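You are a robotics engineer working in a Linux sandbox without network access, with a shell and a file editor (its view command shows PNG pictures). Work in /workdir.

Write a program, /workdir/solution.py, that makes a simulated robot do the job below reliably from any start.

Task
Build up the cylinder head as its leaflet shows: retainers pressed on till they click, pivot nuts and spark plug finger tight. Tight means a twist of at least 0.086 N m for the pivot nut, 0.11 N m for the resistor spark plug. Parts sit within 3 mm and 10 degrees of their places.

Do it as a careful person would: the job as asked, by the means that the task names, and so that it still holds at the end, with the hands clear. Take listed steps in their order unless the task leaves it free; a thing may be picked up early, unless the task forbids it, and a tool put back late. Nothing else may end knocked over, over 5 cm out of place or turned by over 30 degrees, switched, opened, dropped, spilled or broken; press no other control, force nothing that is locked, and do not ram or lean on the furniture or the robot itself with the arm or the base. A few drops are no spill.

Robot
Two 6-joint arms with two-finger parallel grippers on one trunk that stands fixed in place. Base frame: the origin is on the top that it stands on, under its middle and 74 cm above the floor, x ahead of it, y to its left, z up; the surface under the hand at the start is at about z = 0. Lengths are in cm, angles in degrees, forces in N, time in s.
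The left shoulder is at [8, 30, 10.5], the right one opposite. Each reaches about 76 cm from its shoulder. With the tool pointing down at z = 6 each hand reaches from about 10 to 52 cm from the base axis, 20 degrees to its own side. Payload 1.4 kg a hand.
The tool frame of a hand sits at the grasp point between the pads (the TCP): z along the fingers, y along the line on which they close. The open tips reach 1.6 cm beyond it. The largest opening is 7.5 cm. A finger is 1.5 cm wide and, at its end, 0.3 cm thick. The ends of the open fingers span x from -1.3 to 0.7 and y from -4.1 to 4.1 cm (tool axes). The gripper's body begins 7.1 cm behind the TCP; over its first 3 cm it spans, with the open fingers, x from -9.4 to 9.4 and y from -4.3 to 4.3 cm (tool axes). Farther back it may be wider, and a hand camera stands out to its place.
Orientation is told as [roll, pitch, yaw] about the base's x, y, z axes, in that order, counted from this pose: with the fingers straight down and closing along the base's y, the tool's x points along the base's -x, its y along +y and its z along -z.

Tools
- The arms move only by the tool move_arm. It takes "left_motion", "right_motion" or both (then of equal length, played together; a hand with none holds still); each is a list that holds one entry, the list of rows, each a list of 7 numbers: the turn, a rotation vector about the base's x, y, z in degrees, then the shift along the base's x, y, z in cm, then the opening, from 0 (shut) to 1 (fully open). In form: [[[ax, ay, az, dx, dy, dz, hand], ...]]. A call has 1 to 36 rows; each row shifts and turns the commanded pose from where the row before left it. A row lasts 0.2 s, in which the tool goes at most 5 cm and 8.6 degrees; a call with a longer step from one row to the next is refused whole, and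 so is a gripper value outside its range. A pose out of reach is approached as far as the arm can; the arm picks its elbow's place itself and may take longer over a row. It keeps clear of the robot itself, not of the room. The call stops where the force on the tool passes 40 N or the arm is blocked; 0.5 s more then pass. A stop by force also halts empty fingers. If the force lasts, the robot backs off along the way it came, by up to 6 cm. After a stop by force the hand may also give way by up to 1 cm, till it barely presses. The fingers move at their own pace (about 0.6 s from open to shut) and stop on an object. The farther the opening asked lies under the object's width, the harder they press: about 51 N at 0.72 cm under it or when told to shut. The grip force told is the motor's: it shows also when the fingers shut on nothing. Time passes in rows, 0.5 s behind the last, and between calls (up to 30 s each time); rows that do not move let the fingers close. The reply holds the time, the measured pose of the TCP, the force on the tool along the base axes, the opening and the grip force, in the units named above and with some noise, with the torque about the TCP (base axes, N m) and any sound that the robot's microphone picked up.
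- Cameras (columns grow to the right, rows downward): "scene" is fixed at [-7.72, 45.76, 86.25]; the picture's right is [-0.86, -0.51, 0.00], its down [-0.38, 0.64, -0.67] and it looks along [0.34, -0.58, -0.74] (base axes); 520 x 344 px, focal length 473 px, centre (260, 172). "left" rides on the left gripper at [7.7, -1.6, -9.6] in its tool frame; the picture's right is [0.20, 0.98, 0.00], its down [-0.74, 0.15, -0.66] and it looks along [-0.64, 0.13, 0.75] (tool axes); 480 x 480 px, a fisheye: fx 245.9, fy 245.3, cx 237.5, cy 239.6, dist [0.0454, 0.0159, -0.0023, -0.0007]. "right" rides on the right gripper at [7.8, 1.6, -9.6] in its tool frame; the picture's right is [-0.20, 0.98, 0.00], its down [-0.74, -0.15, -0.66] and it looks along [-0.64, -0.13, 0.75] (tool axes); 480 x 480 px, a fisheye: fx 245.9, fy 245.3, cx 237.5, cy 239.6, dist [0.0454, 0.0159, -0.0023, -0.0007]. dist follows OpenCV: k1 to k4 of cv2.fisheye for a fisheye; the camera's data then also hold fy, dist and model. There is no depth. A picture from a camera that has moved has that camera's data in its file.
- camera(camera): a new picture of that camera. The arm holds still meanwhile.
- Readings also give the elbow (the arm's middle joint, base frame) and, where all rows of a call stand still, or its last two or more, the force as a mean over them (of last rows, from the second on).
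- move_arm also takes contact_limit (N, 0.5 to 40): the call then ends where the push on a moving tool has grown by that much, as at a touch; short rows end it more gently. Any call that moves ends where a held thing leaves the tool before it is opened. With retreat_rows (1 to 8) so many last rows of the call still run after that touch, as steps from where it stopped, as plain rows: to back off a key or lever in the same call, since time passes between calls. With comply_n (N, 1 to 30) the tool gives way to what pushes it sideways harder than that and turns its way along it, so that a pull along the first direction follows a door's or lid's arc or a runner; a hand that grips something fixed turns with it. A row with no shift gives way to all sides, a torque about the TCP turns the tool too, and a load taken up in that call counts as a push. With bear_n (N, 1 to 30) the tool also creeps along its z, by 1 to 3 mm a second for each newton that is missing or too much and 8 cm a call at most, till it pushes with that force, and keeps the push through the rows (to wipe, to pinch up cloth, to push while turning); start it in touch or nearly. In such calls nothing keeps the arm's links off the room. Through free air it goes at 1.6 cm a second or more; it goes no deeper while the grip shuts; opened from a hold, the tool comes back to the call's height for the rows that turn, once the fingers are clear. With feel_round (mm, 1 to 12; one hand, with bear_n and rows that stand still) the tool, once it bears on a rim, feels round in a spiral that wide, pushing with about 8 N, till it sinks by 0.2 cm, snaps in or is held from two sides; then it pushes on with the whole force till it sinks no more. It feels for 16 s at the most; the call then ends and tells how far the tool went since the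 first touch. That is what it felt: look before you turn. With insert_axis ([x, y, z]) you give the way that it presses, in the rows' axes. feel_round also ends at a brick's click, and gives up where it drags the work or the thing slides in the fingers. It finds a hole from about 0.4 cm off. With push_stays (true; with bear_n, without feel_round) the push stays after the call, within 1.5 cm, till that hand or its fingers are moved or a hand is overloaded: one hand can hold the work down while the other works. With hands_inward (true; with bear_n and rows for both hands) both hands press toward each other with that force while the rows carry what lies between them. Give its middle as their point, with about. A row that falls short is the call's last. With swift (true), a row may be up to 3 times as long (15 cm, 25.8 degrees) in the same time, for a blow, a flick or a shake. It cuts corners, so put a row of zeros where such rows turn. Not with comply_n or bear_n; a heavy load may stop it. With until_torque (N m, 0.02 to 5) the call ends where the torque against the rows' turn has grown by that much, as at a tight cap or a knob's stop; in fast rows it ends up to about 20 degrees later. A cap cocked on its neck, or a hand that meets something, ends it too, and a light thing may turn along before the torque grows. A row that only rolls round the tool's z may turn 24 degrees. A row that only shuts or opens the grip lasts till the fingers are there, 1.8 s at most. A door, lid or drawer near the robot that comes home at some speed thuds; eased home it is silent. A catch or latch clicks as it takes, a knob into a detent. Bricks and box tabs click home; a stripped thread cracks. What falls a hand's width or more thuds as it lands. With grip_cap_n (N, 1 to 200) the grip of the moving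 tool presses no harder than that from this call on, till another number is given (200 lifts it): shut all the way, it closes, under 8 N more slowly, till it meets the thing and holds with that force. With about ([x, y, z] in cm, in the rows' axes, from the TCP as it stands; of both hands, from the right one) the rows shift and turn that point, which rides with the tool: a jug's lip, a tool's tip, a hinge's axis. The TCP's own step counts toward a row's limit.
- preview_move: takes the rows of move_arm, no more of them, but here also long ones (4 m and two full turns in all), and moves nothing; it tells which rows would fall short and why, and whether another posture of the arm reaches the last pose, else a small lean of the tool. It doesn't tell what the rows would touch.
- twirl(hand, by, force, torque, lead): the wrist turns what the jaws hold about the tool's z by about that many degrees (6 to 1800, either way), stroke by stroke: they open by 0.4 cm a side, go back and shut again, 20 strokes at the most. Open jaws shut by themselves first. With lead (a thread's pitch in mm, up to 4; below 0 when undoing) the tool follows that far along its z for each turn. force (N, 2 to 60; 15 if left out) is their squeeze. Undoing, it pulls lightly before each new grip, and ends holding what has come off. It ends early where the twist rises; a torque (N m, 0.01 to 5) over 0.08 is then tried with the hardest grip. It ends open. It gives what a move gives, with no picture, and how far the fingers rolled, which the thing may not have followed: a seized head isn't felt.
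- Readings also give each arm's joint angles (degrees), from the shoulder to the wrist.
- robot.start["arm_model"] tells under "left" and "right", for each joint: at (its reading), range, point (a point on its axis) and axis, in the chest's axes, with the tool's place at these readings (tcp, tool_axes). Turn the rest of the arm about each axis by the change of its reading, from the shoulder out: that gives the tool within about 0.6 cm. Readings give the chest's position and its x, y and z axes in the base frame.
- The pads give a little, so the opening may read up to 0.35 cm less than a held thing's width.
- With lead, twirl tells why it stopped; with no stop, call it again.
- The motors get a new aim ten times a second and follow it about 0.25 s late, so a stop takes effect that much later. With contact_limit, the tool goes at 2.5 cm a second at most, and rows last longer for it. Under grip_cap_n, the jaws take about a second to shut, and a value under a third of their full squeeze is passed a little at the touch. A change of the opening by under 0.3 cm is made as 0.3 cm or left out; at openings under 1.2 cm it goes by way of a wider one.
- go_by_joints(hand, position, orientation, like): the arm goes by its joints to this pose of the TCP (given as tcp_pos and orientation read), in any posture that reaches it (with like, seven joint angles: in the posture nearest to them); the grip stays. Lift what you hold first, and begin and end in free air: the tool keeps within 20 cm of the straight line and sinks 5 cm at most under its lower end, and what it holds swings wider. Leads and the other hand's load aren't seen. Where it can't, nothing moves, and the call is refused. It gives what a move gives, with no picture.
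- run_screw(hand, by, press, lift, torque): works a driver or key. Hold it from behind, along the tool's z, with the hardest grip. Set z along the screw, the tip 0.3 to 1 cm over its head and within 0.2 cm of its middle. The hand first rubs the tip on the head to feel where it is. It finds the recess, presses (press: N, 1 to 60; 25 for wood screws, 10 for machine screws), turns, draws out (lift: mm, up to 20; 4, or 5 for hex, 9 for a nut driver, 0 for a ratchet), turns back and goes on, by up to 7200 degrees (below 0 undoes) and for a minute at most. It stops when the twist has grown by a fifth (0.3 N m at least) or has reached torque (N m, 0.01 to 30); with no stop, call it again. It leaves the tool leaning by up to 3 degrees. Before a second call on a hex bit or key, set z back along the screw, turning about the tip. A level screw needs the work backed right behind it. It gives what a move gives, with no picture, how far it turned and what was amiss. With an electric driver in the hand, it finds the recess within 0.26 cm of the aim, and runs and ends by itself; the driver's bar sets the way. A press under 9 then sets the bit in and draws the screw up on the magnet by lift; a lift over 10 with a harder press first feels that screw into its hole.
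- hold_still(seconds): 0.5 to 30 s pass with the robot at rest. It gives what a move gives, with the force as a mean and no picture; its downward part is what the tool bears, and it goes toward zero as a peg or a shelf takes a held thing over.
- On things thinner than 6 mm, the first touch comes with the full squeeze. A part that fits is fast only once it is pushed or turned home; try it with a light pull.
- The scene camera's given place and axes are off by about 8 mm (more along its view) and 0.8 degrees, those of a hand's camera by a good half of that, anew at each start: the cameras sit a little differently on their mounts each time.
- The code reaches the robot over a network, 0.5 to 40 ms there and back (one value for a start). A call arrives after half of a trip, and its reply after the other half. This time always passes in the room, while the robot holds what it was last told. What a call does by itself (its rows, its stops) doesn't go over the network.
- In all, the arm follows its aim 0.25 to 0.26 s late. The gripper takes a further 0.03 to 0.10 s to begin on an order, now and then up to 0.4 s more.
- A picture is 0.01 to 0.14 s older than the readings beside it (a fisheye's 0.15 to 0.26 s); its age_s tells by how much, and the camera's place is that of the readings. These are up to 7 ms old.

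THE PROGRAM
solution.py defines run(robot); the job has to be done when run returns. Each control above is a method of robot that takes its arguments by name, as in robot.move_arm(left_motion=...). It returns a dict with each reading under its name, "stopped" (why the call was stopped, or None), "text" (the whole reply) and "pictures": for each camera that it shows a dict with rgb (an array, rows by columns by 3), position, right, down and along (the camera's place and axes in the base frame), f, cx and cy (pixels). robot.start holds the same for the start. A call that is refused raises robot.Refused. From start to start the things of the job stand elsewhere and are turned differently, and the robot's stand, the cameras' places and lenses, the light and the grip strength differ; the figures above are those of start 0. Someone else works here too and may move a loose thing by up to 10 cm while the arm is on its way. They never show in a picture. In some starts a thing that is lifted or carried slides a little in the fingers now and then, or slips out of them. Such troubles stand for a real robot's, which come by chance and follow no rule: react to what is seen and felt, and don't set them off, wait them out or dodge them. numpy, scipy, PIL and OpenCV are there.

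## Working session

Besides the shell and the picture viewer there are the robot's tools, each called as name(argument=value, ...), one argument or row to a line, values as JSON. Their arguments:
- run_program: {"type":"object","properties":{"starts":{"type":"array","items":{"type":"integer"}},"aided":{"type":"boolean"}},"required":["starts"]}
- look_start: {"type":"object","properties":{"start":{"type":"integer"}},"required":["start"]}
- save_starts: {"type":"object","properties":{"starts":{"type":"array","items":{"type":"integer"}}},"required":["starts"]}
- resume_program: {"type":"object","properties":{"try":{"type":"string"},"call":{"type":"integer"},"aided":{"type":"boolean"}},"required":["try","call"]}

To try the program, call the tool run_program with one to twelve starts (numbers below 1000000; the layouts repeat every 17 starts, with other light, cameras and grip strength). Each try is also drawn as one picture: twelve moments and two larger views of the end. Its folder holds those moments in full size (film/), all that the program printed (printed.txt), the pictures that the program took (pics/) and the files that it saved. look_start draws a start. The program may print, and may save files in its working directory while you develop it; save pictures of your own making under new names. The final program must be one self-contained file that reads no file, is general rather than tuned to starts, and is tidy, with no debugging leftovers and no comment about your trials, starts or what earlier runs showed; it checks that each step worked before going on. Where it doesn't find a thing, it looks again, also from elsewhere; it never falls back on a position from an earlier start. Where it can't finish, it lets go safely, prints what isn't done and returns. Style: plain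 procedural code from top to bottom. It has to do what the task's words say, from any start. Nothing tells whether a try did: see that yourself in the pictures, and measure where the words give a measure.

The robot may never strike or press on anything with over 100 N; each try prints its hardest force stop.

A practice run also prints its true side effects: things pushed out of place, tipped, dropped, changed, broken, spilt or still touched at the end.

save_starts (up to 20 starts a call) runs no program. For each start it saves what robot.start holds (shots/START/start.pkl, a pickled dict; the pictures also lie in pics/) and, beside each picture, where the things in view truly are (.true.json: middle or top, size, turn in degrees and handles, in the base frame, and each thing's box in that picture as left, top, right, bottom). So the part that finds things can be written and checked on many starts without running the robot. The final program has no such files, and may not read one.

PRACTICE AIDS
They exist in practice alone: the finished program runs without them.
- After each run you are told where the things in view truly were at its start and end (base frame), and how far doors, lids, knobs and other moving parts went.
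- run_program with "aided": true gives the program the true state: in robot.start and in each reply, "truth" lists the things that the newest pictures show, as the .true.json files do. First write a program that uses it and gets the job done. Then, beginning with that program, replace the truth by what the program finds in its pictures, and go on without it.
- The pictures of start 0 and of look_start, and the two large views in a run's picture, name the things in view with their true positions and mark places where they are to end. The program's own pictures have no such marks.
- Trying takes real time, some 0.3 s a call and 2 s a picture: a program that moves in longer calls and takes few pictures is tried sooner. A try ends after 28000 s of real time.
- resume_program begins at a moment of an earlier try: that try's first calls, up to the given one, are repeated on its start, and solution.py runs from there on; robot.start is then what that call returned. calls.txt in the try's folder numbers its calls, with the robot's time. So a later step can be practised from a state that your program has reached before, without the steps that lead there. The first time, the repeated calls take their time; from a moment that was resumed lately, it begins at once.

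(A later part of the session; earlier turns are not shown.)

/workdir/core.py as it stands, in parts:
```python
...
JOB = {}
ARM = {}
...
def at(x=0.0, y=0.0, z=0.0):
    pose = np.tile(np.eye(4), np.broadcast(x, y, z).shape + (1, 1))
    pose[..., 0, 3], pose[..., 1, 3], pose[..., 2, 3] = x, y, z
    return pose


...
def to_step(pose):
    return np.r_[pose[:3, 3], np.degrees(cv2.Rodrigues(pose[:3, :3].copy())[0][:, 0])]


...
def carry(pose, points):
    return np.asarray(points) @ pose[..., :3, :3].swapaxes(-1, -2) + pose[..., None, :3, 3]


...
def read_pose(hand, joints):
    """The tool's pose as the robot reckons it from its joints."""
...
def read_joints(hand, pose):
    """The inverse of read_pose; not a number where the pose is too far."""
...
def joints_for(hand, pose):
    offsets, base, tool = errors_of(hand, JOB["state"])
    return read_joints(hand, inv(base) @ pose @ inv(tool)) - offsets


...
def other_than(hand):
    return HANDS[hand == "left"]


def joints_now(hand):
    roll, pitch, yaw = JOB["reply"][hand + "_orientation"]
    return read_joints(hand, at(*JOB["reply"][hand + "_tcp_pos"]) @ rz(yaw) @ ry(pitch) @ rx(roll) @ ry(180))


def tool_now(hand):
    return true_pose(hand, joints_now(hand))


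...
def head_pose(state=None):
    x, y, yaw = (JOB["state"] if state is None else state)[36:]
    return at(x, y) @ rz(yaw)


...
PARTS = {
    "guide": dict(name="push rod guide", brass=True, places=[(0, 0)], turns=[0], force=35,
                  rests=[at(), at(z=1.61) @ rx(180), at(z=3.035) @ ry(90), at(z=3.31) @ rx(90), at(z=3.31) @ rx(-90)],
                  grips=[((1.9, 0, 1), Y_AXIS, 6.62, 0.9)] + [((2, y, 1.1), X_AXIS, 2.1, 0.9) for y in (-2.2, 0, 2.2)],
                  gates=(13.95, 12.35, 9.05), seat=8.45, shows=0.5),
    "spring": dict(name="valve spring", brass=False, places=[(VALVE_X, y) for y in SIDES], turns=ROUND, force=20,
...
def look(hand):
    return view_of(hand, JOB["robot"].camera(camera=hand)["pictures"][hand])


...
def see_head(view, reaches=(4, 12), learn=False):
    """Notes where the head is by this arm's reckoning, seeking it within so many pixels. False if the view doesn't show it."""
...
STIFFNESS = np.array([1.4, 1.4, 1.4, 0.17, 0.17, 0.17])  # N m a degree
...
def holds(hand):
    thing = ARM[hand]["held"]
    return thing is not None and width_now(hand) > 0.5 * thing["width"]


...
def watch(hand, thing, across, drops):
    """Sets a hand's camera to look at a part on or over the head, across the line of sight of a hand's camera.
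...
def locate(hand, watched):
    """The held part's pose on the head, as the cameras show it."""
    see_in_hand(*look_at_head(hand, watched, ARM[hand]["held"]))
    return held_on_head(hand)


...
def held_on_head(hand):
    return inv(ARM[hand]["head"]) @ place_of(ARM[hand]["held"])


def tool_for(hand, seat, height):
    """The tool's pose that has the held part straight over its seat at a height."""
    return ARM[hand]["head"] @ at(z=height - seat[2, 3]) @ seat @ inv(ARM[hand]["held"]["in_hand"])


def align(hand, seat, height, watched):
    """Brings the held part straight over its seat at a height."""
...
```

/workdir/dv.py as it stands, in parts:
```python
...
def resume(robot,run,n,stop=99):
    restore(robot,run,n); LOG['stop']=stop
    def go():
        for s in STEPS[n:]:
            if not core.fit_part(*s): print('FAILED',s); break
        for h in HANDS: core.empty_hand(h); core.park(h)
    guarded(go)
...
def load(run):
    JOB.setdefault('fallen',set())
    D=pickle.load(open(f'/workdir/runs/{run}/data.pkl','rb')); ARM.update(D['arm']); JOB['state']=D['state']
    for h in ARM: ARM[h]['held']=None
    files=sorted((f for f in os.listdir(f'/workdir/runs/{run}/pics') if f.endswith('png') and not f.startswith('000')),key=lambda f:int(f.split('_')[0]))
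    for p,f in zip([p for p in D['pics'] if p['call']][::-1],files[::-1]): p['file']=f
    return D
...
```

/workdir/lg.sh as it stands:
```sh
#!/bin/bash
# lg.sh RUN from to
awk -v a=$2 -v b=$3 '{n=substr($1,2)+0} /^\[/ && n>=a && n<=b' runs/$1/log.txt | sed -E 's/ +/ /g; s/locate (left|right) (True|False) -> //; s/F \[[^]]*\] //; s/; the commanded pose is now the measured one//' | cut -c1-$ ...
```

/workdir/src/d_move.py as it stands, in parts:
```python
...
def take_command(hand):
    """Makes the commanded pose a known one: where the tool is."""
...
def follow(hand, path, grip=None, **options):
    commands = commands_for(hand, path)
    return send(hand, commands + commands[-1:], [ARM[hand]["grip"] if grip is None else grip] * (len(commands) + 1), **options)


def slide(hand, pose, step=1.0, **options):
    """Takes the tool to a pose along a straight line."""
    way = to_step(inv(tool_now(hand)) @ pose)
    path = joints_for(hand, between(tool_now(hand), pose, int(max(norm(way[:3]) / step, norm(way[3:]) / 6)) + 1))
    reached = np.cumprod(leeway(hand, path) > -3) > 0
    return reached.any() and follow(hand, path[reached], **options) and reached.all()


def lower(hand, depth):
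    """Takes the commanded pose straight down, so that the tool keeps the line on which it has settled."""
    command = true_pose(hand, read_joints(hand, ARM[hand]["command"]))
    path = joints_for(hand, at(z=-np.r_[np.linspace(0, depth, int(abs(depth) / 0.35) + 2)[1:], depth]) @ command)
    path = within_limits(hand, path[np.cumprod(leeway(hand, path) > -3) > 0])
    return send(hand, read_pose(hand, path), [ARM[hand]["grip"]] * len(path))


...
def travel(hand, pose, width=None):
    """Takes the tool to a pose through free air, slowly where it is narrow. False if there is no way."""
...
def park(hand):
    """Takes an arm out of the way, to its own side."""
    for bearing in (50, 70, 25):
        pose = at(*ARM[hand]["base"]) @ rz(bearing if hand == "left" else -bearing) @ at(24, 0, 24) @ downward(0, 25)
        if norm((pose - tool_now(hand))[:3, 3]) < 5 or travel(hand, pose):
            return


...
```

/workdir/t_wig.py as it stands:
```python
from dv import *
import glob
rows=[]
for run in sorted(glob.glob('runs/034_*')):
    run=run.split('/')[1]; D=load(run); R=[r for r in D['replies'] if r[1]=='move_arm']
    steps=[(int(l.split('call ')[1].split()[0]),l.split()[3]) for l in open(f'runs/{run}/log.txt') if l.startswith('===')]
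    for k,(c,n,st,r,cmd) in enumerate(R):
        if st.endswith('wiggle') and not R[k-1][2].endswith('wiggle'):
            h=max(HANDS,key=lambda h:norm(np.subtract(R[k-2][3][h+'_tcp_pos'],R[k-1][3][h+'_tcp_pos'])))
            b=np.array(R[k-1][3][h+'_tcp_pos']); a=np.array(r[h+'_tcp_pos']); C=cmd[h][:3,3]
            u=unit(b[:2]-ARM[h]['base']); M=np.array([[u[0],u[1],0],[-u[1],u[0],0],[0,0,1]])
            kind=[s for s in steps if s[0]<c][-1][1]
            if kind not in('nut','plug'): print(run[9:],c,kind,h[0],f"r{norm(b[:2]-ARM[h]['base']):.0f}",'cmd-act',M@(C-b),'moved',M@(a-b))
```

```bash
cd /workdir; ./lg.sh 034_start42 80 185 190; echo; ./lg.sh 034_start36 520 640 190
```

```text
[80] feel_table left guide -> True 0.88 
[81] see_on_table left guide 5 -> True 0.74 [41.64 9.58 0.79] 
[87] pick left guide {} -> True w 6.58 T[41.0, 9.6, 3.7] y171.0 t1 z[2.8, 4.6] 
[91] watch right guide left (-3,0,3.53,7.05) -> True 
[93] [ 0.44 -0.3 15.27] tilt [-0.17 0.29] s 0.75 0.08 ih [-0.16 0.03 0.23 0.23] w 6.58 T[38.4, -4.3, 16.2] y-90.0 t0 z[15.4, 17.1] 
[99] [-0.01 -0.07 14.54] tilt [0.23 0.19] s 0.74 0.13 ih [-0.17 0.03 0.24 0.59] w 6.58 T[37.9, -4.1, 15.4] y-90.0 t0 z[14.6, 16.3] 
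[102] [-0.05 -0.1 13.11] tilt [0.04 0.23] s 0.73 0.08 ih [-0.13 0.02 0.2 0.42] w 6.58 T[37.9, -4.1, 14.0] y-90.0 t0 z[13.2, 14.9] 
[105] [-0.05 -0.09 12.42] tilt [-0.78 0.99] s 0.68 0.11 ih [-0.14 0.01 0.2 0.31] w 6.58 T[37.9, -4.1, 13.4] y-90.0 t1 z[12.5, 14.3] 
[108] [-0.06 -0.2 12.43] tilt [-1.15 1. ] s 0.71 0.09 ih [-0.15 0.02 0.21 0.42] w 6.58 T[37.9, -4.2, 13.4] y-90.0 t1 z[12.5, 14.3] 
[111] [-0.05 -0.21 12.42] tilt [-1.18 0.89] s 0.70 0.09 ih [-0.15 0.02 0.21 0.29] w 6.58 T[37.9, -4.2, 13.4] y-90.0 t1 z[12.5, 14.3] 
[111] pass_gates left [0. 0. 8.45] True -> False (3s)
[114] [-0.21 -0. 15.26] tilt [-0.29 0.66] s 0.74 0.07 ih [-0.17 0.03 0.23 0.77] w 6.58 T[37.7, -4.0, 16.2] y-90.0 t1 z[15.3, 17.1] 
[119] [ 0.14 0.07 14.39] tilt [0.26 0.09] s 0.75 0.13 ih [-0.16 0.02 0.23 0.84] w 6.58 T[38.1, -4.0, 15.3] y-90.0 t0 z[14.5, 16.2] 
[125] [-0. 0. 14.43] tilt [ 0.4 -0.22] s 0.74 0.12 ih [-0.17 0.02 0.25 1.17] w 6.58 T[37.9, -4.0, 15.4] y-89.0 t1 z[14.5, 16.3] 
[128] [-0.04 -0.05 13.19] tilt [ 0.27 -0.33] s 0.73 0.12 ih [-0.15 0.01 0.21 0.98] w 6.58 T[37.9, -4.0, 14.1] y-89.0 t1 z[13.2, 15.0] 
[131] [-0.05 -0.03 12.39] tilt [-0.68 0.51] s 0.70 0.13 ih [-0.15 0.02 0.21 0.74] w 6.58 T[37.9, -4.0, 13.3] y-89.0 t0 z[12.5, 14.2] 
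[134] [-0.04 -0.2 12.4 ] tilt [-0.85 0.58] s 0.70 0.09 ih [-0.16 0.01 0.22 0.88] w 6.58 T[37.9, -4.2, 13.4] y-89.0 t1 z[12.5, 14.2] 
[137] [ 0.12 -0.24 12.42] tilt [-1.2 0.8] s 0.70 0.12 ih [-0.13 0.03 0.19 0.66] w 6.58 T[38.1, -4.2, 13.4] y-89.0 t1 z[12.5, 14.3] 
[137] pass_gates left [0. 0. 8.45] True -> False (3s)
[140] [-0.05 -0. 15.24] tilt [-0.52 0.89] s 0.75 0.11 ih [-0.16 0.03 0.22 1.23] w 6.58 T[37.9, -4.0, 16.2] y-89.0 t1 z[15.3, 17.0] 
[145] [ 0.05 0.02 14.37] tilt [ 0.29 -0.24] s 0.74 0.14 ih [-0.17 0.02 0.23 1.43] w 6.58 T[38.0, -4.0, 15.3] y-90.0 t1 z[14.4, 16.2] 
[148] [-0.06 0.1 13.06] tilt [ 0.02 -0.34] s 0.71 0.13 ih [-0.16 0.02 0.23 1.12] w 6.58 T[37.9, -3.9, 14.0] y-89.0 t1 z[13.1, 14.9] 
[151] [-0.05 0.03 12.39] tilt [-0.77 0.58] s 0.69 0.12 ih [-0.16 0.02 0.22 1.11] w 6.58 T[37.9, -4.0, 13.3] y-89.0 t0 z[12.5, 14.2] 
[154] [-0.01 -0.21 12.4 ] tilt [-1.12 0.63] s 0.70 0.10 ih [-0.15 0.01 0.21 1.05] w 6.58 T[37.9, -4.2, 13.4] y-90.0 t1 z[12.5, 14.2] 
[157] [ 0.02 -0.24 12.42] tilt [-0.96 0.85] s 0.70 0.11 ih [-0.14 0.02 0.2 1.28] w 6.58 T[38.0, -4.2, 13.4] y-90.0 t1 z[12.5, 14.3] 
[157] pass_gates left [0. 0. 8.45] True -> False (3s)
[158] insert left [0. 0. 8.45] -> False (14s)
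[163] watch right guide left (-3,0,3.53,7.05) -> True 
[165] [-0.29 0.15 15.36] tilt [0.14 0.13] s 0.75 0.17 ih [-0.16 0.02 0.21 1.54] w 6.58 T[37.7, -3.9, 16.3] y-90.0 t0 z[15.4, 17.1] 
[171] [ 0.19 0.12 14.37] tilt [ 0.64 -0.6 ] s 0.73 0.18 ih [-0.17 0.02 0.24 1.96] w 6.58 T[38.1, -3.9, 15.3] y-89.0 t1 z[14.4, 16.2] 
[178] [-0.05 0.02 14.2 ] tilt [-0.34 0.16] s 0.75 0.21 ih [-0.04 0.03 0.39 1.53] w 6.54 T[37.9, -4.0, 15.1] y-90.0 t1 z[14.3, 16.0] 
[185] [ 0.06 -0.02 14.4 ] tilt [ 0.26 -0.26] s 0.75 0.19 ih [-0.05 0.03 0.4 1.84] w 6.54 T[38.0, -4.1, 15.3] y-89.0 t1 z[14.5, 16.2] 

[521] survey (rocker) [ 53.21 -16.92 0.84] -> None 
[521] choose_move rocker (0,2.10) -> (6.14,right,{},None) at [ 45.77 -20.64 0.85] lean 35 skew 0.0 w 1.94 
[523] see_on_table right rocker 25 -> True 0.73 [ 45.73 -20.28 0.84] 
[525] see_on_table right rocker 8 -> True 0.73 [ 45.71 -20.33 0.84] 
[527] feel_table right rocker -> True 1.11 
[528] see_on_table right rocker 5 -> True 0.70 [ 45.75 -20.36 1.02] 
[532] pick right rocker {} -> True w 1.85 T[46.6, -19.6, 4.0] y-17.0 t1 z[3.1, 4.9] 
[536] watch left rocker right (-3,0,1.63,3.25) -> True (2s)
[538] [-0.31 2.07 15.35] tilt [ 1.76 -0.19] s 0.71 0.17 ih [ 0.25 -0.03 -0.04 1.79] w 1.85 T[36.6, 8.1, 16.3] y-90.0 t1 z[15.4, 17.2] 
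[544] [-0.27 2.3 14.26] tilt [0.19 0.89] s 0.72 0.14 ih [ 0.3 -0.02 -0.11 1.99] w 1.85 T[36.7, 8.3, 15.2] y-90.0 t1 z[14.3, 16.2] 
[549] [-0.01 2.05 14.28] tilt [ 0.28 -0.35] s 0.74 0.11 ih [ 0.29 -0.02 -0.1 2.01] w 1.85 T[37.0, 8.0, 15.3] y-90.0 t1 z[14.3, 16.2] 
[552] [ 0.06 2.07 13.57] tilt [-0.31 -1.05] s 0.75 0.19 ih [ 0.26 -0.03 -0.05 1.9 ] w 1.85 T[37.0, 8.1, 14.6] y-90.0 t2 z[13.6, 15.5] 
[555] [ 0.93 1.63 14.05] tilt [-1.19 -1.25] s 0.75 0.10 ih [ 0.25 -0.02 -0.08 2.16] w 1.85 T[37.8, 7.6, 15.0] y-90.0 t3 z[14.0, 16.0] 
[555] pass_gates right [ 0. 2.1 12.1] True -> False 
[558] [ 0.9 1.51 15.45] tilt [-1.56 -1.4 ] s 0.74 0.20 ih [ 0.21 -0.04 -0.01 1.83] w 1.85 T[37.8, 7.5, 16.4] y-90.0 t3 z[15.4, 17.5] 
[565] [-0.26 2.4 14.36] tilt [0.03 0.57] s 0.73 0.09 ih [ 0.28 -0.01 -0.11 1.82] w 1.85 T[36.7, 8.4, 15.3] y-90.0 t2 z[14.4, 16.3] 
[569] [-0.01 2.07 14.24] tilt [ 0.34 -0.19] s 0.75 0.14 ih [ 0.27 -0.02 -0.11 1.78] w 1.85 T[36.9, 8.1, 15.2] y-90.0 t1 z[14.3, 16.1] 
[572] [ 0.11 2.11 13.54] tilt [-0.21 -1.1 ] s 0.74 0.18 ih [ 0.23 -0.03 -0.01 1.7 ] w 1.85 T[37.0, 8.1, 14.6] y-90.0 t2 z[13.6, 15.5] 
[575] [ 1. 1.72 14.01] tilt [-1.48 -1.36] s 0.75 0.09 ih [ 0.21 -0.04 -0.03 1.69] w 1.85 T[37.9, 7.7, 15.0] y-90.0 t3 z[14.0, 16.0] 
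[575] pass_gates right [ 0. 2.1 12.1] True -> False 
[578] [ 0.91 1.68 15.5 ] tilt [-1.23 -1.11] s 0.75 0.19 ih [ 0.22 -0.03 -0.03 1.69] w 1.85 T[37.8, 7.7, 16.5] y-90.0 t3 z[15.5, 17.5] 
[583] [-0.32 2.33 14.26] tilt [0.4 0.58] s 0.72 0.12 ih [ 0.26 -0.03 -0.1 1.92] w 1.85 T[36.7, 8.3, 15.3] y-90.0 t1 z[14.3, 16.2] 
[590] [ 0.03 2.13 14.29] tilt [-0.24 -0.29] s 0.74 0.14 ih [ 0.25 -0.02 -0.09 1.67] w 1.85 T[37.0, 8.1, 15.3] y-90.0 t2 z[14.3, 16.2] 
[593] [ 0.16 2.09 13.57] tilt [-0.58 -1. ] s 0.74 0.14 ih [ 0.2 -0.04 -0.01 1.78] w 1.85 T[37.0, 8.1, 14.6] y-90.0 t2 z[13.6, 15.6] 
[596] [ 0.92 1.68 14.12] tilt [-1.6 -1.06] s 0.76 0.13 ih [ 0.21 -0.03 -0.07 1.96] w 1.85 T[37.8, 7.7, 15.1] y-90.0 t3 z[14.1, 16.1] 
[596] pass_gates right [ 0. 2.1 12.1] True -> False 
[597] insert right [ 0. 2.1 12.1] -> False (10s)
[602] watch left rocker right (-3,0,1.63,3.25) -> True (2s)
[604] [-0.1 2.27 15.56] tilt [0.22 0.75] s 0.72 0.21 ih [ 0.19 -0.02 -0.02 2.18] w 1.85 T[36.8, 8.2, 16.6] y-90.0 t1 z[15.7, 17.5] 
[608] [-0.21 2.32 14.18] tilt [-0.45 -0.42] s 0.72 0.07 ih [ 0.19 -0.04 -0.06 1.56] w 1.85 T[36.6, 8.3, 15.2] y-90.0 t1 z[14.2, 16.1] 
[614] [-0.1 2.06 14.54] tilt [0.53 0.23] s 0.71 0.18 ih [ 0.26 0. -0.14 1.88] w 1.85 T[36.9, 8.0, 15.5] y-90.0 t1 z[14.6, 16.4] 
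[619] [ 0.02 2.12 14.28] tilt [ 0.28 -0.31] s 0.74 0.17 ih [ 0.22 -0.02 -0.1 1.91] w 1.85 T[36.9, 8.1, 15.2] y-90.0 t1 z[14.3, 16.2] 
[622] [-0.01 2.13 13.02] tilt [ 0.09 -0.28] s 0.73 0.16 ih [ 0.24 -0.01 -0.11 1.84] w 1.85 T[36.9, 8.1, 14.0] y-90.0 t1 z[13.1, 14.9] 
[625] [ 0.03 2.1 11.98] tilt [ 0.37 -0.36] s 0.73 0.10 ih [ 0.22 -0.04 -0.1 1.88] w 1.85 T[36.9, 8.1, 13.0] y-90.0 t1 z[12.1, 13.9] 
[625] pass_gates right [ 0. 2.1 12.1] True -> True 
[629] see_seated right rocker True -> 0.68 T[36.9, 8.1, 13.0] y-90.0 t0 z[12.1, 13.8] 
[629] seated right rocker True True -> True 
[629] insert right [ 0. 2.1 12.1] -> True (5s)
[629] choose_move nut (0,-2.10) -> (7.14,right,{},None) at [35.73 -5.02 0.75] lean 30 skew 0.0 w 1.73 
[629] choose_move nut (0,-2.10) -> (11.45,right,{},[ 28. -27.18 0.75]) at [48.49 -5.1 0.75] lean 15 skew 0.0 w 1.73 
[632] see_on_table right nut 25 -> True 0.63 [35.61 -5.4 0.75] 
[634] see_on_table right nut 8 -> True 0.63 [35.74 -5.1 0.75] 
[637] feel_table right nut -> True 1.16 
[638] see_on_table right nut 5 -> True 0.68 [35.8 -5.05 0.77] 
```

```bash
cd /workdir; OMP_NUM_THREADS=1 python3 t_wig.py 2>&1 | cut -c1-110 | awk 'NR<=75'
```

```text
27 150 spring l r39 cmd-act [ 0.12 -0.21 -0.46] moved [-0.05 -0.12 -0.06]
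30 190 spring l r33 cmd-act [-0.04 -0.19 -0.77] moved [0.03 0.04 0.  ]
30 732 rocker r r43 cmd-act [-0.13 -0.07  0.04] moved [-0.02 -0.02 -0.01]
36 553 rocker r r49 cmd-act [ 0.03 -0.47  0.13] moved [ 0.15 -0.66  0.43]
36 573 rocker r r49 cmd-act [-0.02 -0.5   0.02] moved [ 0.22 -0.63  0.43]
36 594 rocker r r49 cmd-act [-0.07 -0.5   0.01] moved [ 0.14 -0.57  0.44]
39 307 retainer r r37 cmd-act [ 0.17 -0.17 -0.41] moved [ 0.01  0.19 -0.5 ]
39 366 retainer l r42 cmd-act [ 0.04 -0.13 -0.42] moved [-0.11  0.07 -0.82]
39 633 rocker r r42 cmd-act [ 0.17 -0.15 -0.13] moved [ 0.03  0.17 -0.15]
42 106 guide l r47 cmd-act [ 0.09 -0.12 -0.03] moved [ 0.06 -0.06 -0.02]
42 132 guide l r47 cmd-act [ 0.11 -0.25  0.02] moved [0.1  0.   0.01]
42 152 guide l r46 cmd-act [ 0.26 -0.28  0.07] moved [0.18 0.   0.04]
42 236 spring r r37 cmd-act [-0.09 -0.09 -0.67] moved [-0.05 -0.05  0.03]
42 255 spring r r37 cmd-act [ 0.02 -0.13 -0.67] moved [ 0.05 -0.12 -0.01]
42 404 retainer l r42 cmd-act [ 0.3  -0.64 -0.58] moved [-0.    0.01 -0.73]
42 626 rocker r r42 cmd-act [ 0.25  0.04 -0.  ] moved [ 0.4  -0.46  0.17]
42 649 rocker r r42 cmd-act [ 0.28  0.06 -0.02] moved [ 0.4  -0.48  0.15]
43 289 retainer l r43 cmd-act [ 0.09 -0.46 -0.28] moved [-0.05  0.04 -0.57]
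43 439 rocker r r40 cmd-act [-0.16 -0.99 -0.29] moved [-0.01  0.12 -0.18]
44 84 guide l r41 cmd-act [ 0.33 -0.16 -0.28] moved [0.3  0.05 0.  ]
44 153 spring l r39 cmd-act [ 0.11 -0.27 -0.8 ] moved [ 0.25 -0.02  0.05]
44 187 spring l r39 cmd-act [ 0.02 -0.18 -0.44] moved [ 0.22 -0.09  0.01]
44 389 retainer l r39 cmd-act [-0.14 -0.05 -0.63] moved [-0.06  0.04 -0.82]
44 425 retainer l r39 cmd-act [-0.13 -0.06 -0.62] moved [-0.07  0.09 -0.97]
44 451 retainer l r39 cmd-act [-0.09 -0.18 -0.84] moved [ 0.    0.07 -1.  ]
44 472 retainer l r39 cmd-act [-0.15 -0.11 -0.76] moved [-0.07  0.11 -0.93]
44 524 retainer l r36 cmd-act [-0.1  -0.17 -0.59] moved [-0.04  0.   -0.77]
45 96 guide l r41 cmd-act [ 0.13 -0.31 -0.32] moved [0.08 0.01 0.  ]
45 127 guide l r41 cmd-act [ 0.02 -0.29 -0.47] moved [ 0.09  0.08 -0.01]
45 151 guide l r41 cmd-act [ 0.02 -0.39 -0.61] moved [0.04 0.06 0.  ]
45 375 retainer l r36 cmd-act [-0.   -0.71 -0.69] moved [ 0.02  0.05 -0.8 ]
45 540 rocker r r39 cmd-act [-0.33 -0.39  0.06] moved [-0.02  0.07 -0.32]
45 587 rocker l r38 cmd-act [-0.23 -0.62 -0.9 ] moved [ 0.16 -0.05  0.03]
46 508 spring l r50 cmd-act [-0.19 -0.31 -1.53] moved [ 0.    0.14 -0.65]
46 606 retainer r r33 cmd-act [ 0.09 -0.28 -1.16] moved [-0.03  0.08 -0.97]
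46 637 retainer r r33 cmd-act [-0.02 -0.39 -0.96] moved [-0.16  0.11 -0.75]
```

```bash
cd /workdir; cat > t_raw.py <<'E'
from dv import *
run,a,b,h=sys.argv[1],int(sys.argv[2]),int(sys.argv[3]),sys.argv[4]
D=load(run); R=D['replies']
for k,(c,n,st,r,cmd) in enumerate(R):
    if a<=c<=b and n!='camera':
        JOB['reply']=r; j=joints_now(h); C=R[k+1][4][h]
        print(c,st.split('/')[-1][:8],'act',np.array(r[h+'_tcp_pos']),'c-a',C[:3,3]-r[h+'_tcp_pos'],'dj',read_joints(h,C)-j,'F',r[h+'_force'])
print(j)
E
python3 t_raw.py 034_start36 536 558 right; python3 t_raw.py 034_start36 617 626 right;  python3 t_raw.py 034_start42 95 112 left
```

```text
539 settle act [35.99  9.23 16.69] c-a [ 0.38 -0.27  0.81] dj [-0.27 -0.9   0.08 -0.42 -0.76 -0.34] F [0.2, 0.6, 0.1]
540 settle act [36.19  9.24 17.24] c-a [ 0.22 -0.24  0.74] dj [-0.13 -1.38  1.07 -1.02 -0.7  -0.3 ] F [1.8, 3.3, 1.6]
541 settle act [35.98  9.33 17.11] c-a [ 0.36 -0.31  0.89] dj [-0.3  -1.55  1.08 -1.19 -0.71 -0.42] F [1.1, 2.1, 0.5]
542 settle act [36.09  9.26 17.29] c-a [ 0.29 -0.27  0.8 ] dj [-0.28 -1.28  0.74 -0.87 -0.46 -0.45] F [1.7, 2.3, 0.1]
545 settle act [36.32  8.99 16.86] c-a [ 0.35 -0.31  0.75] dj [-0.29 -1.34  0.97 -1.06 -0.69 -0.44] F [0.8, 2.4, 0.6]
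546 settle act [36.32  8.98 17.24] c-a [ 0.37 -0.28  0.81] dj [-0.29 -1.19  0.61 -0.87 -0.7  -0.31] F [0.2, 0.2, 0.2]
547 settle act [36.32  9.   17.32] c-a [ 0.39 -0.28  0.81] dj [-0.35 -1.56  1.29 -1.52 -0.53 -0.72] F [1.5, 1.1, 0.8]
550 pass_gat act [36.32  9.02 16.62] c-a [ 0.38 -0.27  0.13] dj [-0.34 -0.91  1.52 -1.49 -0.56 -0.36] F [0.7, 3.3, 2.5]
553 wiggle act [36.93  8.73 17.05] c-a [-0.23  0.02 -0.3 ] dj [ 0.26 -0.12  0.76 -0.22 -0.1   0.28] F [1.6, 0.1, 1.1]
556 insert act [36.85  8.63 18.43] c-a [-0.02  0.23 -0.25] dj [ 0.17  0.42 -0.09 -0.19 -0.06  0.2 ] F [-1.3, -3.0, -3.3]
[ 57.34  33.88  37.25  81.66 -29.88  55.65]
617 settle act [36.31  9.07 17.3 ] c-a [ 0.3  -0.43  0.66] dj [-0.28 -2.03  2.4  -1.93 -0.81 -0.54] F [1.6, 3.0, 1.8]
620 pass_gat act [36.28  9.1  16.03] c-a [ 0.33 -0.43  0.55] dj [-0.28 -1.85  2.29 -1.92 -0.86 -0.5 ] F [1.3, 3.1, 0.9]
623 pass_gat act [36.29  9.07 14.99] c-a [ 0.32 -0.37  0.54] dj [-0.25 -1.79  2.21 -1.98 -0.82 -0.51] F [1.0, 3.3, 0.7]
626 let_go act [36.39  9.07 15.05] c-a [ 0.22 -0.37  0.48] dj [-0.27 -1.44  1.59 -1.2  -0.51 -0.2 ] F [0.4, 1.3, 0.8]
[ 57.95  33.04  46.    75.16 -29.59  56.19]
95 settle act [38.52 -3.23 15.9 ] c-a [-0.06 -0.16  1.05] dj [-0.03 -1.36  0.05 -0.52 -0.4  -0.1 ] F [0.7, -1.9, 0.7]
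96 settle act [38.51 -3.15 16.03] c-a [ 0.01 -0.19  1.07] dj [-0.   -0.74 -1.03  0.14 -0.35 -0.23] F [1.4, -1.1, -0.3]
97 settle act [38.64 -3.19 16.23] c-a [-0.05 -0.15  0.94] dj [-0.05 -0.84 -0.61  0.01 -0.29 -0.16] F [3.7, -4.6, 2.3]
100 pass_gat act [38.65 -3.21 14.82] c-a [-0.06 -0.14  0.86] dj [-0.05 -0.91 -0.3  -0.07 -0.29 -0.21] F [2.2, -3.1, 1.1]
103 pass_gat act [38.61 -3.21 14.1 ] c-a [-0.03 -0.15 -0.03] dj [-0.05 -0.16  0.36 -0.49 -0.23 -0.21] F [3.0, -2.0, 3.4]
106 wiggle act [38.61 -3.3  14.08] c-a [-0.03 -0.06 -0.01] dj [ 0.16  0.14 -0.28  0.19 -0.62 -0.07] F [0.3, -1.7, 1.7]
109 wiggle act [38.66 -3.29 14.08] c-a [-0.08 -0.07 -0.01] dj [ 0.04 -0.11  0.16 -0.08 -0.41 -0.4 ] F [2.0, -3.5, 2.9]
112 insert act [38.56 -3.02 16.89] c-a [ 0.09 -0.33  0.09] dj [ 0.    1.09 -2.07  0.88 -0.47 -0.23] F [-1.4, 2.8, -1.8]
[-48.82  36.    33.69  90.88  20.15 -45.84]
```

```bash
cd /workdir; grep -ln "feel_round" *.py src_*/* | head
```

```text
(no output)
```

```bash
cd /workdir; grep -h "^===" runs/034_start42/log.txt runs/034_start36/log.txt runs/034_start44/log.txt | cut -c1-60 | paste - - - | cut -c1-170; ls runs/034_start42; cat ed.py
```

```text
=== step 0 guide (0, 0) call 73 t 207.7 cpu 38	=== step 1 spring (-2.5, -2.1) call 198 t 408.1 cpu 59	=== step 2 spring (-2.5, 2.1) call 264 t 547.8 cpu 84
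=== step 3 retainer (-2.5, -2.1) call 308 t 628.6 cpu 97	=== step 4 retainer (-2.5, 2.1) call 358 t 708.0 cpu 104	=== step 5 rod (2.0, -2.1) call 429 t 818.9 cpu 110
=== step 6 rod (2.0, 2.1) call 471 t 877.7 cpu 115	=== step 7 rocker (0, -2.1) call 519 t 946.6 cpu 119	=== step 8 rocker (0, 2.1) call 565 t 1020.4 cpu 125
=== step 9 nut (0, -2.1) call 685 t 1210.8 cpu 138	=== step 10 nut (0, 2.1) call 866 t 1647.4 cpu 146	=== step 11 plug (-7.2, 0) call 996 t 1970.6 cpu 151
=== step 0 guide (0, 0) call 120 t 366.6 cpu 69	=== step 1 spring (-2.5, -2.1) call 174 t 454.9 cpu 76	=== step 2 spring (-2.5, 2.1) call 222 t 539.5 cpu 93
=== step 3 retainer (-2.5, -2.1) call 261 t 609.1 cpu 104	=== step 4 retainer (-2.5, 2.1) call 318 t 702.3 cpu 111	=== step 5 rod (2.0, -2.1) call 368 t 782.6 cpu 117
=== step 6 rod (2.0, 2.1) call 426 t 865.5 cpu 123	=== step 7 rocker (0, -2.1) call 475 t 936.4 cpu 128	=== step 8 rocker (0, 2.1) call 513 t 1000.1 cpu 132
=== step 9 nut (0, -2.1) call 629 t 1178.7 cpu 150	=== step 10 nut (0, 2.1) call 773 t 1555.7 cpu 158	=== step 11 plug (-7.2, 0) call 920 t 1947.7 cpu 164
=== step 0 guide (0, 0) call 54 t 127.3 cpu 26	=== step 1 spring (-2.5, -2.1) call 117 t 223.9 cpu 36	=== step 2 spring (-2.5, 2.1) call 234 t 433.1 cpu 73
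=== step 3 retainer (-2.5, -2.1) call 283 t 529.0 cpu 89	=== step 4 retainer (-2.5, 2.1) call 495 t 865.1 cpu 117	=== step 5 rod (2.0, -2.1) call 549 t 957.6 cpu 122
=== step 6 rod (2.0, 2.1) call 599 t 1030.6 cpu 127	=== step 7 rocker (0, -2.1) call 645 t 1096.8 cpu 131	=== step 8 rocker (0, 2.1) call 682 t 1157.0 cpu 137
=== step 9 nut (0, -2.1) call 751 t 1282.0 cpu 145	=== step 10 nut (0, 2.1) call 887 t 1651.0 cpu 152	=== step 11 plug (-7.2, 0) call 1022 t 2004.4 cpu 158
calls.txt
ck0.pkl
ck1.pkl
ck10.pkl
ck11.pkl
ck2.pkl
ck3.pkl
ck4.pkl
ck5.pkl
ck6.pkl
ck7.pkl
ck8.pkl
ck9.pkl
data.pkl
film
film.png
log.txt
pics
printed.txt
solution.py
import re
def _p(f): return 'src/'+f+('' if f.endswith('.py') else '.py')
def sub(f,a,b,n=1):
    s=open(_p(f)).read(); assert s.count(a)>=1,(f,a); open(_p(f),'w').write(s.replace(a,b) if n==0 else s.replace(a,b,n))
def func(f,name,new):
    s=open(_p(f)).read(); m=re.search(r'^(@lru_cache\(\w+\)\n)?def '+name+r'\(.*?(?=\n\n\n\S|\Z)',s,re.S|re.M); assert m,(f,name)
    tail=s[m.end():]; new=new.strip('\n')
    open(_p(f),'w').write((s[:m.start()]+new+tail if new else s[:m.start()].rstrip('\n')+tail).rstrip('\n')+'\n')
```

```bash
cd /workdir; cat > x_wig.py <<'E'
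from dv import *
import dv, core
def pushing(hand,joints,point,force):
    lever = carry(read_pose(hand, joints + 0.01 * np.eye(6)), [point])[:, 0, 2] - carry(read_pose(hand, joints), [point])[0, 2]
    return -force * np.degrees(lever) / STIFFNESS
def rose(hand,seat,radius,force,passes=8,rows=8):
    arm=ARM[hand]
    shift=arm['head'][:3,:3]@((seat-held_on_head(hand))[:3,3]*[1,1,0])
    tool=at(*shift)@tool_now(hand); t=np.arange(1,passes*rows+1)/rows
    r=radius*np.sin(np.pi*t); a=np.pi*t/passes
    path=joints_for(hand,at(r*np.cos(a),r*np.sin(a))@tool)+pushing(hand,joints_now(hand),arm['held']['in_hand'][:3,3],force)
    follow(hand,path)
    follow(hand,[joints_now(hand)]*2)
def feel(hand,mm,n):
    arm=ARM[hand]
    r=JOB['reply']=JOB['robot'].move_arm(**{hand+'_motion':[[[0,0,0,0,0,0,arm['grip']]]*2]},bear_n=n,feel_round=mm,insert_axis=[0,0,-1])
    take_command(hand)
def experiment(gate_no,error,variants,count):
    def insert(hand,seat):
        arm, thing = ARM[hand], ARM[hand]["held"]; part=PARTS[thing['kind']]
        hover, arm["head"] = part["gates"][0] + 0.55, head_pose(); way = hover + 1 - seat[2, 3]
        park(other_than(hand)); core.travel(hand, tool_for(hand, seat, hover + 1)); core.see_head(look(hand), learn=True)
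        watched = core.watch(other_than(hand), thing, hand, (-3, 0, way / 2, way))
        for k in range(count):
            name,f=variants[k%len(variants)]; a=2.4*(k//len(variants))
            aim=at(error*np.cos(a),error*np.sin(a))@seat
            core.align(hand,aim,hover,watched); gate=part['gates'][gate_no]
            lower(hand,held_on_head(hand)[2,3]-(gate-0.9)); seen=core.locate(hand,watched); out=[seen[:3,3]-seat[:3,3]*[1,1,0]]
            if seen[2,3]>gate-0.28:
                f(hand,aim); s=core.locate(hand,watched); out+=[s[:3,3]-seat[:3,3]*[1,1,0],f"tilt {norm(s[:2,2])*57:.1f}",'OK' if s[2,3]<gate-.28 else 'FAIL',to_step(at(z=-1)@thing['in_hand']@inv(at(z=-1)@thing['taken']))[[0,2,4]]]
            print('RES',k,name,*out)
            if not holds(hand): break
            slide(hand, at(z=hover + 1 - held_on_head(hand)[2, 3]) @ tool_now(hand), 0.5)
        raise StopIteration
    core.insert=insert
V=[('r.5f3',lambda h,s:rose(h,s,.5,3)),('r.8f3',lambda h,s:rose(h,s,.8,3)),('r.5f1.5',lambda h,s:rose(h,s,.5,1.5)),('feel',lambda h,s:feel(h,4,4))]
E
cat > solution.py <<'E'
import sys; sys.path.insert(0,'/workdir')
from x_wig import *
def run(robot):
    experiment(1,0.14,V,24); resume(robot,'034_start42',0)
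E
```

```text
(no output)
```

resume_program(
  try="034_start42",
  call=73,
  aided=true,
)

```text
start 42: the program ran to its end; ended at 998 s after 485 calls; force stops 0; side effects: ch guide is still touched; picture: runs/035_start42/film.png
truly, at the start (base frame, cm): push rod guide middle [41.2, 9.5, 0.8], turned 171.0 degrees; valve spring middle [46.8, 18.7, 1.5], turned -127.0 degrees; push rod middle [41.1, -19.7, 6.1], turned -90.0 degrees; rocker arm middle [23.3, 6.8, 0.9], turned -97.0 degrees; valve spring middle [45.0, -12.8, 1.5], turned 14.0 degrees; push rod middle [41.1, -24.1, 6.1], turned -90.0 degrees; rocker arm middle [47.3, -4.0, 0.9], turned -53.0 degrees; spring retainer middle [37.1, 19.2, 0.5], turned 98.0 degrees; pivot nut middle [33.7, -15.5, 0.8], turned 24.0 degrees; spring retainer middle [29.7, 12.7, 0.5], turned -24.0 degrees; pivot nut middle [20.0, -15.6, 0.8], turned -122.0 degrees; resistor spark plug middle [37.0, 7.4, 0.9], turned -98.0 degrees; cylinder head leaflet middle [64.4, -8.2, 13.3], turned -85.0 degrees
truly, at the end (base frame, cm): push rod guide middle [37.8, -3.7, 16.3], turned -90.0 degrees; valve spring middle [46.8, 18.7, 1.5], turned -127.0 degrees; push rod middle [41.1, -19.7, 6.1], turned -90.0 degrees; rocker arm middle [23.3, 6.8, 0.9], turned -97.0 degrees; valve spring middle [45.0, -12.8, 1.5], turned 14.0 degrees; push rod middle [41.1, -24.1, 6.1], turned -90.0 degrees; rocker arm middle [47.3, -4.0, 0.9], turned -53.0 degrees; spring retainer middle [37.1, 19.2, 0.5], turned 98.0 degrees; pivot nut middle [33.7, -15.5, 0.8], turned 24.0 degrees; spring retainer middle [29.7, 12.7, 0.5], turned -24.0 degrees; pivot nut middle [20.0, -15.6, 0.8], turned -122.0 degrees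; resistor spark plug middle [37.1, 7.4, 0.9], turned -90.0 degrees; cylinder head leaflet middle [64.4, -8.2, 13.3], turned -85.0 degrees
END calls 558 pics 205 t 997.8 cpu 67
```

```bash
cd /workdir; R=$(ls -d runs/035*); grep -E "^RES|Error|!" $R/log.txt | cut -c1-260
```

```text
RES 0 r.5f3 [ 0.02  0.02 11.89]
RES 1 r.8f3 [ 0.    0.03 11.72]
RES 2 r.5f1.5 [ 0.15 -0.01 11.86]
RES 3 feel [ 0.04  0.02 11.58]
RES 4 r.5f3 [-0.11  0.   12.39] [-0.05  0.02 12.38] tilt 1.7 FAIL [0.03 0.35 2.6 ]
RES 5 r.8f3 [-0.08 -0.08 12.4 ] [-0.05  0.08 12.41] tilt 1.7 FAIL [0.04 0.33 2.77]
RES 6 r.5f1.5 [-0.03  0.09 12.38] [-0.02  0.12 12.4 ] tilt 1.2 FAIL [0.04 0.33 4.07]
[265] ! move_arm  ['the left tool went since the first touch: [0.25, 0.05, -3.96]', 'stopped in row 2 (left hand): it sank and bears again, or is held from two sides; the commanded pose is now the measured one']
RES 7 feel [-0.05  0.02 12.39] [ 0.3  -0.03  8.4 ] tilt 1.9 OK [0.23 0.69 9.33]
RES 8 r.5f3 [ 0.03 -0.19 12.41] [-0.03 -0.07 12.38] tilt 0.9 FAIL [ 0.28  0.63 10.22]
RES 9 r.8f3 [ 0.03 -0.18 12.4 ] [ 0.18  0.01 11.46] tilt 0.5 OK [ 0.28  0.61 10.65]
RES 10 r.5f1.5 [ 0.06 -0.21 12.4 ] [-0.05 -0.01 12.39] tilt 0.8 FAIL [ 0.27  0.62 10.59]
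[341] ! move_arm  ['the left tool went since the first touch: [0.2, 0.17, -4.03]', 'stopped in row 2 (left hand): it sank and bears again, or is held from two sides; the commanded pose is now the measured one']
RES 11 feel [ 0.03 -0.19 12.4 ] [ 0.16 -0.01  8.16] tilt 4.6 OK [0.42 0.5  6.62]
RES 12 r.5f3 [ 0.15  0.03 11.37]
RES 13 r.8f3 [ 0.17  0.01 11.53]
RES 14 r.5f1.5 [ 0.16  0.01 11.5 ]
RES 15 feel [ 0.14  0.02 11.63]
RES 16 r.5f3 [-0.04 -0.03 12.37] [-0.05  0.03 12.38] tilt 0.7 FAIL [0.29 0.71 7.8 ]
RES 17 r.8f3 [-0.03 -0.01 12.35] [-0.03  0.02 12.37] tilt 0.7 FAIL [0.3  0.7  8.25]
RES 18 r.5f1.5 [-0.02 -0.08 12.38] [-0.03  0.03 12.4 ] tilt 1.4 FAIL [0.3  0.7  8.51]
[492] ! move_arm  ['the left tool went since the first touch: [-0.08, 0.15, 0.13]']
RES 19 feel [-0.03 -0.07 12.4 ] [ 0.04 -0.09 12.57] tilt 5.2 FAIL [ 0.3   0.61 11.94]
RES 20 r.5f3 [ 0.17  0.01 12.06]
RES 21 r.8f3 [ 0.18 -0.01 11.6 ]
RES 22 r.5f1.5 [ 0.19 -0.01 11.92]
RES 23 feel [ 0.16 -0.01 11.37]
```

```bash
cd /workdir; cat >> x_wig.py <<'E'
def centre(hand,seat):
    return at(*ARM[hand]['head'][:3,:3]@((seat-held_on_head(hand))[:3,3]*[1,1,0]))@tool_now(hand)
def sink(hand,seat,radius,passes=24,rows=6):
    t=np.arange(1,passes*rows+1)/rows; r=radius*np.sin(np.pi*t); a=0.6*t
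    follow(hand,joints_for(hand,at(r*np.cos(a),r*np.sin(a),0.7-1.7*t/passes)@centre(hand,seat)))
def taps(hand,seat,radius,count=16):
    tool=centre(hand,seat); L=[]
    for k in range(count):
        r=radius*np.sqrt((k+1)/count); o=at(r*np.cos(2.4*k),r*np.sin(2.4*k))@tool
        follow(hand,joints_for(hand,at(z=np.array([.6,.6,.6,.3,0,-.3,-.6,-.9,-1.2]))@o))
        L.append((tool_now(hand)-tool)[:3,3].round(2).tolist())
        if L[-1][2]<-.25: break
    print('TAPS',L)
V2=[('sink.3',lambda h,s:sink(h,s,.3)),('sink.55',lambda h,s:sink(h,s,.55)),('taps',lambda h,s:taps(h,s,.3))]
E
sed -i 's/for k in range(count):\n            name/&/; s/core.align(hand,aim,hover,watched); gate/core.align(hand,aim,hover,watched) if k%len(variants)==0 else (core.locate(hand,watched),settle(hand,tool_for(hand,aim,hover),thing["in_hand"][:3,3],0.07)); gate/' x_wig.py
cat > solution.py <<'E'
import sys; sys.path.insert(0,'/workdir')
from x_wig import *
def run(robot):
    experiment(1,0.17,V2,21); resume(robot,'034_start42',0)
E
```

```text
(no output)
```

resume_program(
  try="034_start42",
  call=73,
  aided=true,
)

```text
start 42: the program ran to its end; ended at 1210 s after 480 calls; force stops 0; side effects: ch guide is still touched; picture: runs/036_start42/film.png
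truly, at the start (base frame, cm): push rod guide middle [41.2, 9.5, 0.8], turned 171.0 degrees; valve spring middle [46.8, 18.7, 1.5], turned -127.0 degrees; push rod middle [41.1, -19.7, 6.1], turned -90.0 degrees; rocker arm middle [23.3, 6.8, 0.9], turned -97.0 degrees; valve spring middle [45.0, -12.8, 1.5], turned 14.0 degrees; push rod middle [41.1, -24.1, 6.1], turned -90.0 degrees; rocker arm middle [47.3, -4.0, 0.9], turned -53.0 degrees; spring retainer middle [37.1, 19.2, 0.5], turned 98.0 degrees; pivot nut middle [33.7, -15.5, 0.8], turned 24.0 degrees; spring retainer middle [29.7, 12.7, 0.5], turned -24.0 degrees; pivot nut middle [20.0, -15.6, 0.8], turned -122.0 degrees; resistor spark plug middle [37.0, 7.4, 0.9], turned -98.0 degrees; cylinder head leaflet middle [64.4, -8.2, 13.3], turned -85.0 degrees
truly, at the end (base frame, cm): push rod guide middle [37.5, -3.5, 16.1], turned -89.0 degrees; valve spring middle [46.8, 18.7, 1.5], turned -127.0 degrees; push rod middle [41.1, -19.7, 6.1], turned -90.0 degrees; rocker arm middle [23.3, 6.8, 0.9], turned -97.0 degrees; valve spring middle [45.0, -12.8, 1.5], turned 14.0 degrees; push rod middle [41.1, -24.1, 6.1], turned -90.0 degrees; rocker arm middle [47.3, -4.0, 0.9], turned -53.0 degrees; spring retainer middle [37.1, 19.2, 0.5], turned 98.0 degrees; pivot nut middle [33.7, -15.5, 0.8], turned 24.0 degrees; spring retainer middle [29.7, 12.7, 0.5], turned -24.0 degrees; pivot nut middle [20.0, -15.6, 0.8], turned -122.0 degrees; resistor spark plug middle [37.1, 7.4, 0.9], turned -90.0 degrees; cylinder head leaflet middle [64.4, -8.2, 13.3], turned -85.0 degrees
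END calls 553 pics 161 t 1209.6 cpu 58
```

```bash
cd /workdir; R=$(ls -d runs/036*); grep -E "^RES|^TAPS|Error|!" $R/log.txt | cut -c1-330
```

```text
RES 0 sink.3 [ 0.08  0.02 11.45]
RES 1 sink.55 [ 0.07  0.01 11.5 ]
RES 2 taps [ 0.04  0.02 11.96]
RES 3 sink.3 [-0.1  -0.02 12.36] [-0.1 -0.  12.4] tilt 4.8 FAIL [ 0.12  0.22 -2.11]
RES 4 sink.55 [-0.06  0.06 12.39] [-0.03 -0.06 12.38] tilt 0.6 FAIL [0.14 0.16 0.59]
TAPS [[0.06, 0.04, 0.0], [-0.0, -0.01, 0.04], [0.01, -0.14, 0.01], [0.16, 0.12, -0.01], [-0.03, -0.07, 0.02], [0.19, 0.03, 0.01], [0.05, 0.02, 0.01], [-0.03, -0.09, -0.02], [0.31, 0.11, -0.06], [0.03, 0.04, -0.04], [0.17, -0.1, -0.05], [0.29, 0.28, -0.04], [0.08, -0.06, -0.05], [0.46, 0.11, -2.07]]
RES 5 taps [-0.04  0.18 12.41] [ 0.15  0.03 10.35] tilt 1.6 OK [0.13 0.08 2.68]
RES 6 sink.3 [ 0.02 -0.18 12.39] [ 0.16 -0.   10.6 ] tilt 0.8 OK [0.14 0.09 4.52]
RES 7 sink.55 [ 0.04 -0.19 12.39] [ 0.13  0.   10.52] tilt 0.7 OK [0.16 0.06 4.75]
RES 8 taps [ 0.15  0.01 11.91]
RES 9 sink.3 [-0.    0.14 12.4 ] [ 0.18  0.18 12.41] tilt 2.4 FAIL [0.14 0.1  5.95]
RES 10 sink.55 [ 0.28  0.24 12.38] [ 0.2   0.04 10.59] tilt 0.9 OK [0.14 0.09 5.93]
TAPS [[0.13, 0.23, 0.04], [-0.05, 0.17, 0.08], [-0.03, 0.17, 0.05], [0.05, 0.25, 0.06], [-0.0, 0.23, 0.06], [0.21, 0.03, -0.73]]
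RES 11 taps [ 0.17  0.25 12.39] [ 0.18  0.03 11.67] tilt 1.3 OK [0.15 0.08 6.91]
RES 12 sink.3 [-0.05 -0.04 12.4 ] [ 0.07  0.14 12.41] tilt 2.3 FAIL [0.16 0.11 5.94]
RES 13 sink.55 [ 0.02  0.09 12.38] [ 0.15  0.04 10.91] tilt 0.2 OK [0.19 0.05 6.05]
RES 14 taps [ 0.14  0.02 11.59]
RES 15 sink.3 [ 0.06 -0.08 12.4 ] [ 0.19  0.06 12.25] tilt 1.9 FAIL [0.16 0.07 7.62]
RES 16 sink.55 [ 0.23  0.02 11.33]
RES 17 taps [ 0.24  0.02 11.23]
RES 18 sink.3 [-0.02  0.08 12.4 ] [ 0.2   0.28 12.45] tilt 3.6 FAIL [0.17 0.05 8.51]
RES 19 sink.55 [ 0.14  0.24 12.37] [ 0.14  0.04 10.73] tilt 0.6 OK [0.21 0.01 8.38]
TAPS [[0.15, 0.14, -0.01], [0.07, 0.11, 0.03], [0.09, 0.07, -0.02], [0.19, 0.17, -0.02], [0.06, 0.07, 0.0], [0.16, 0.05, -0.04], [0.13, 0.14, -0.0], [0.07, 0.06, -0.01], [0.33, 0.26, -0.03], [0.04, 0.08, -0.03], [0.11, -0.02, -0.04], [0.21, 0.21, -0.05], [0.07, 0.07, -0.04], [0.3, 0.18, -0.07], [0.14, 0.12, -0.03], [0.03, -0.03,
RES 20 taps [ 0.15  0.18 12.37] [ 0.03  0.15 12.42] tilt 2.2 FAIL [0.18 0.07 9.28]
```

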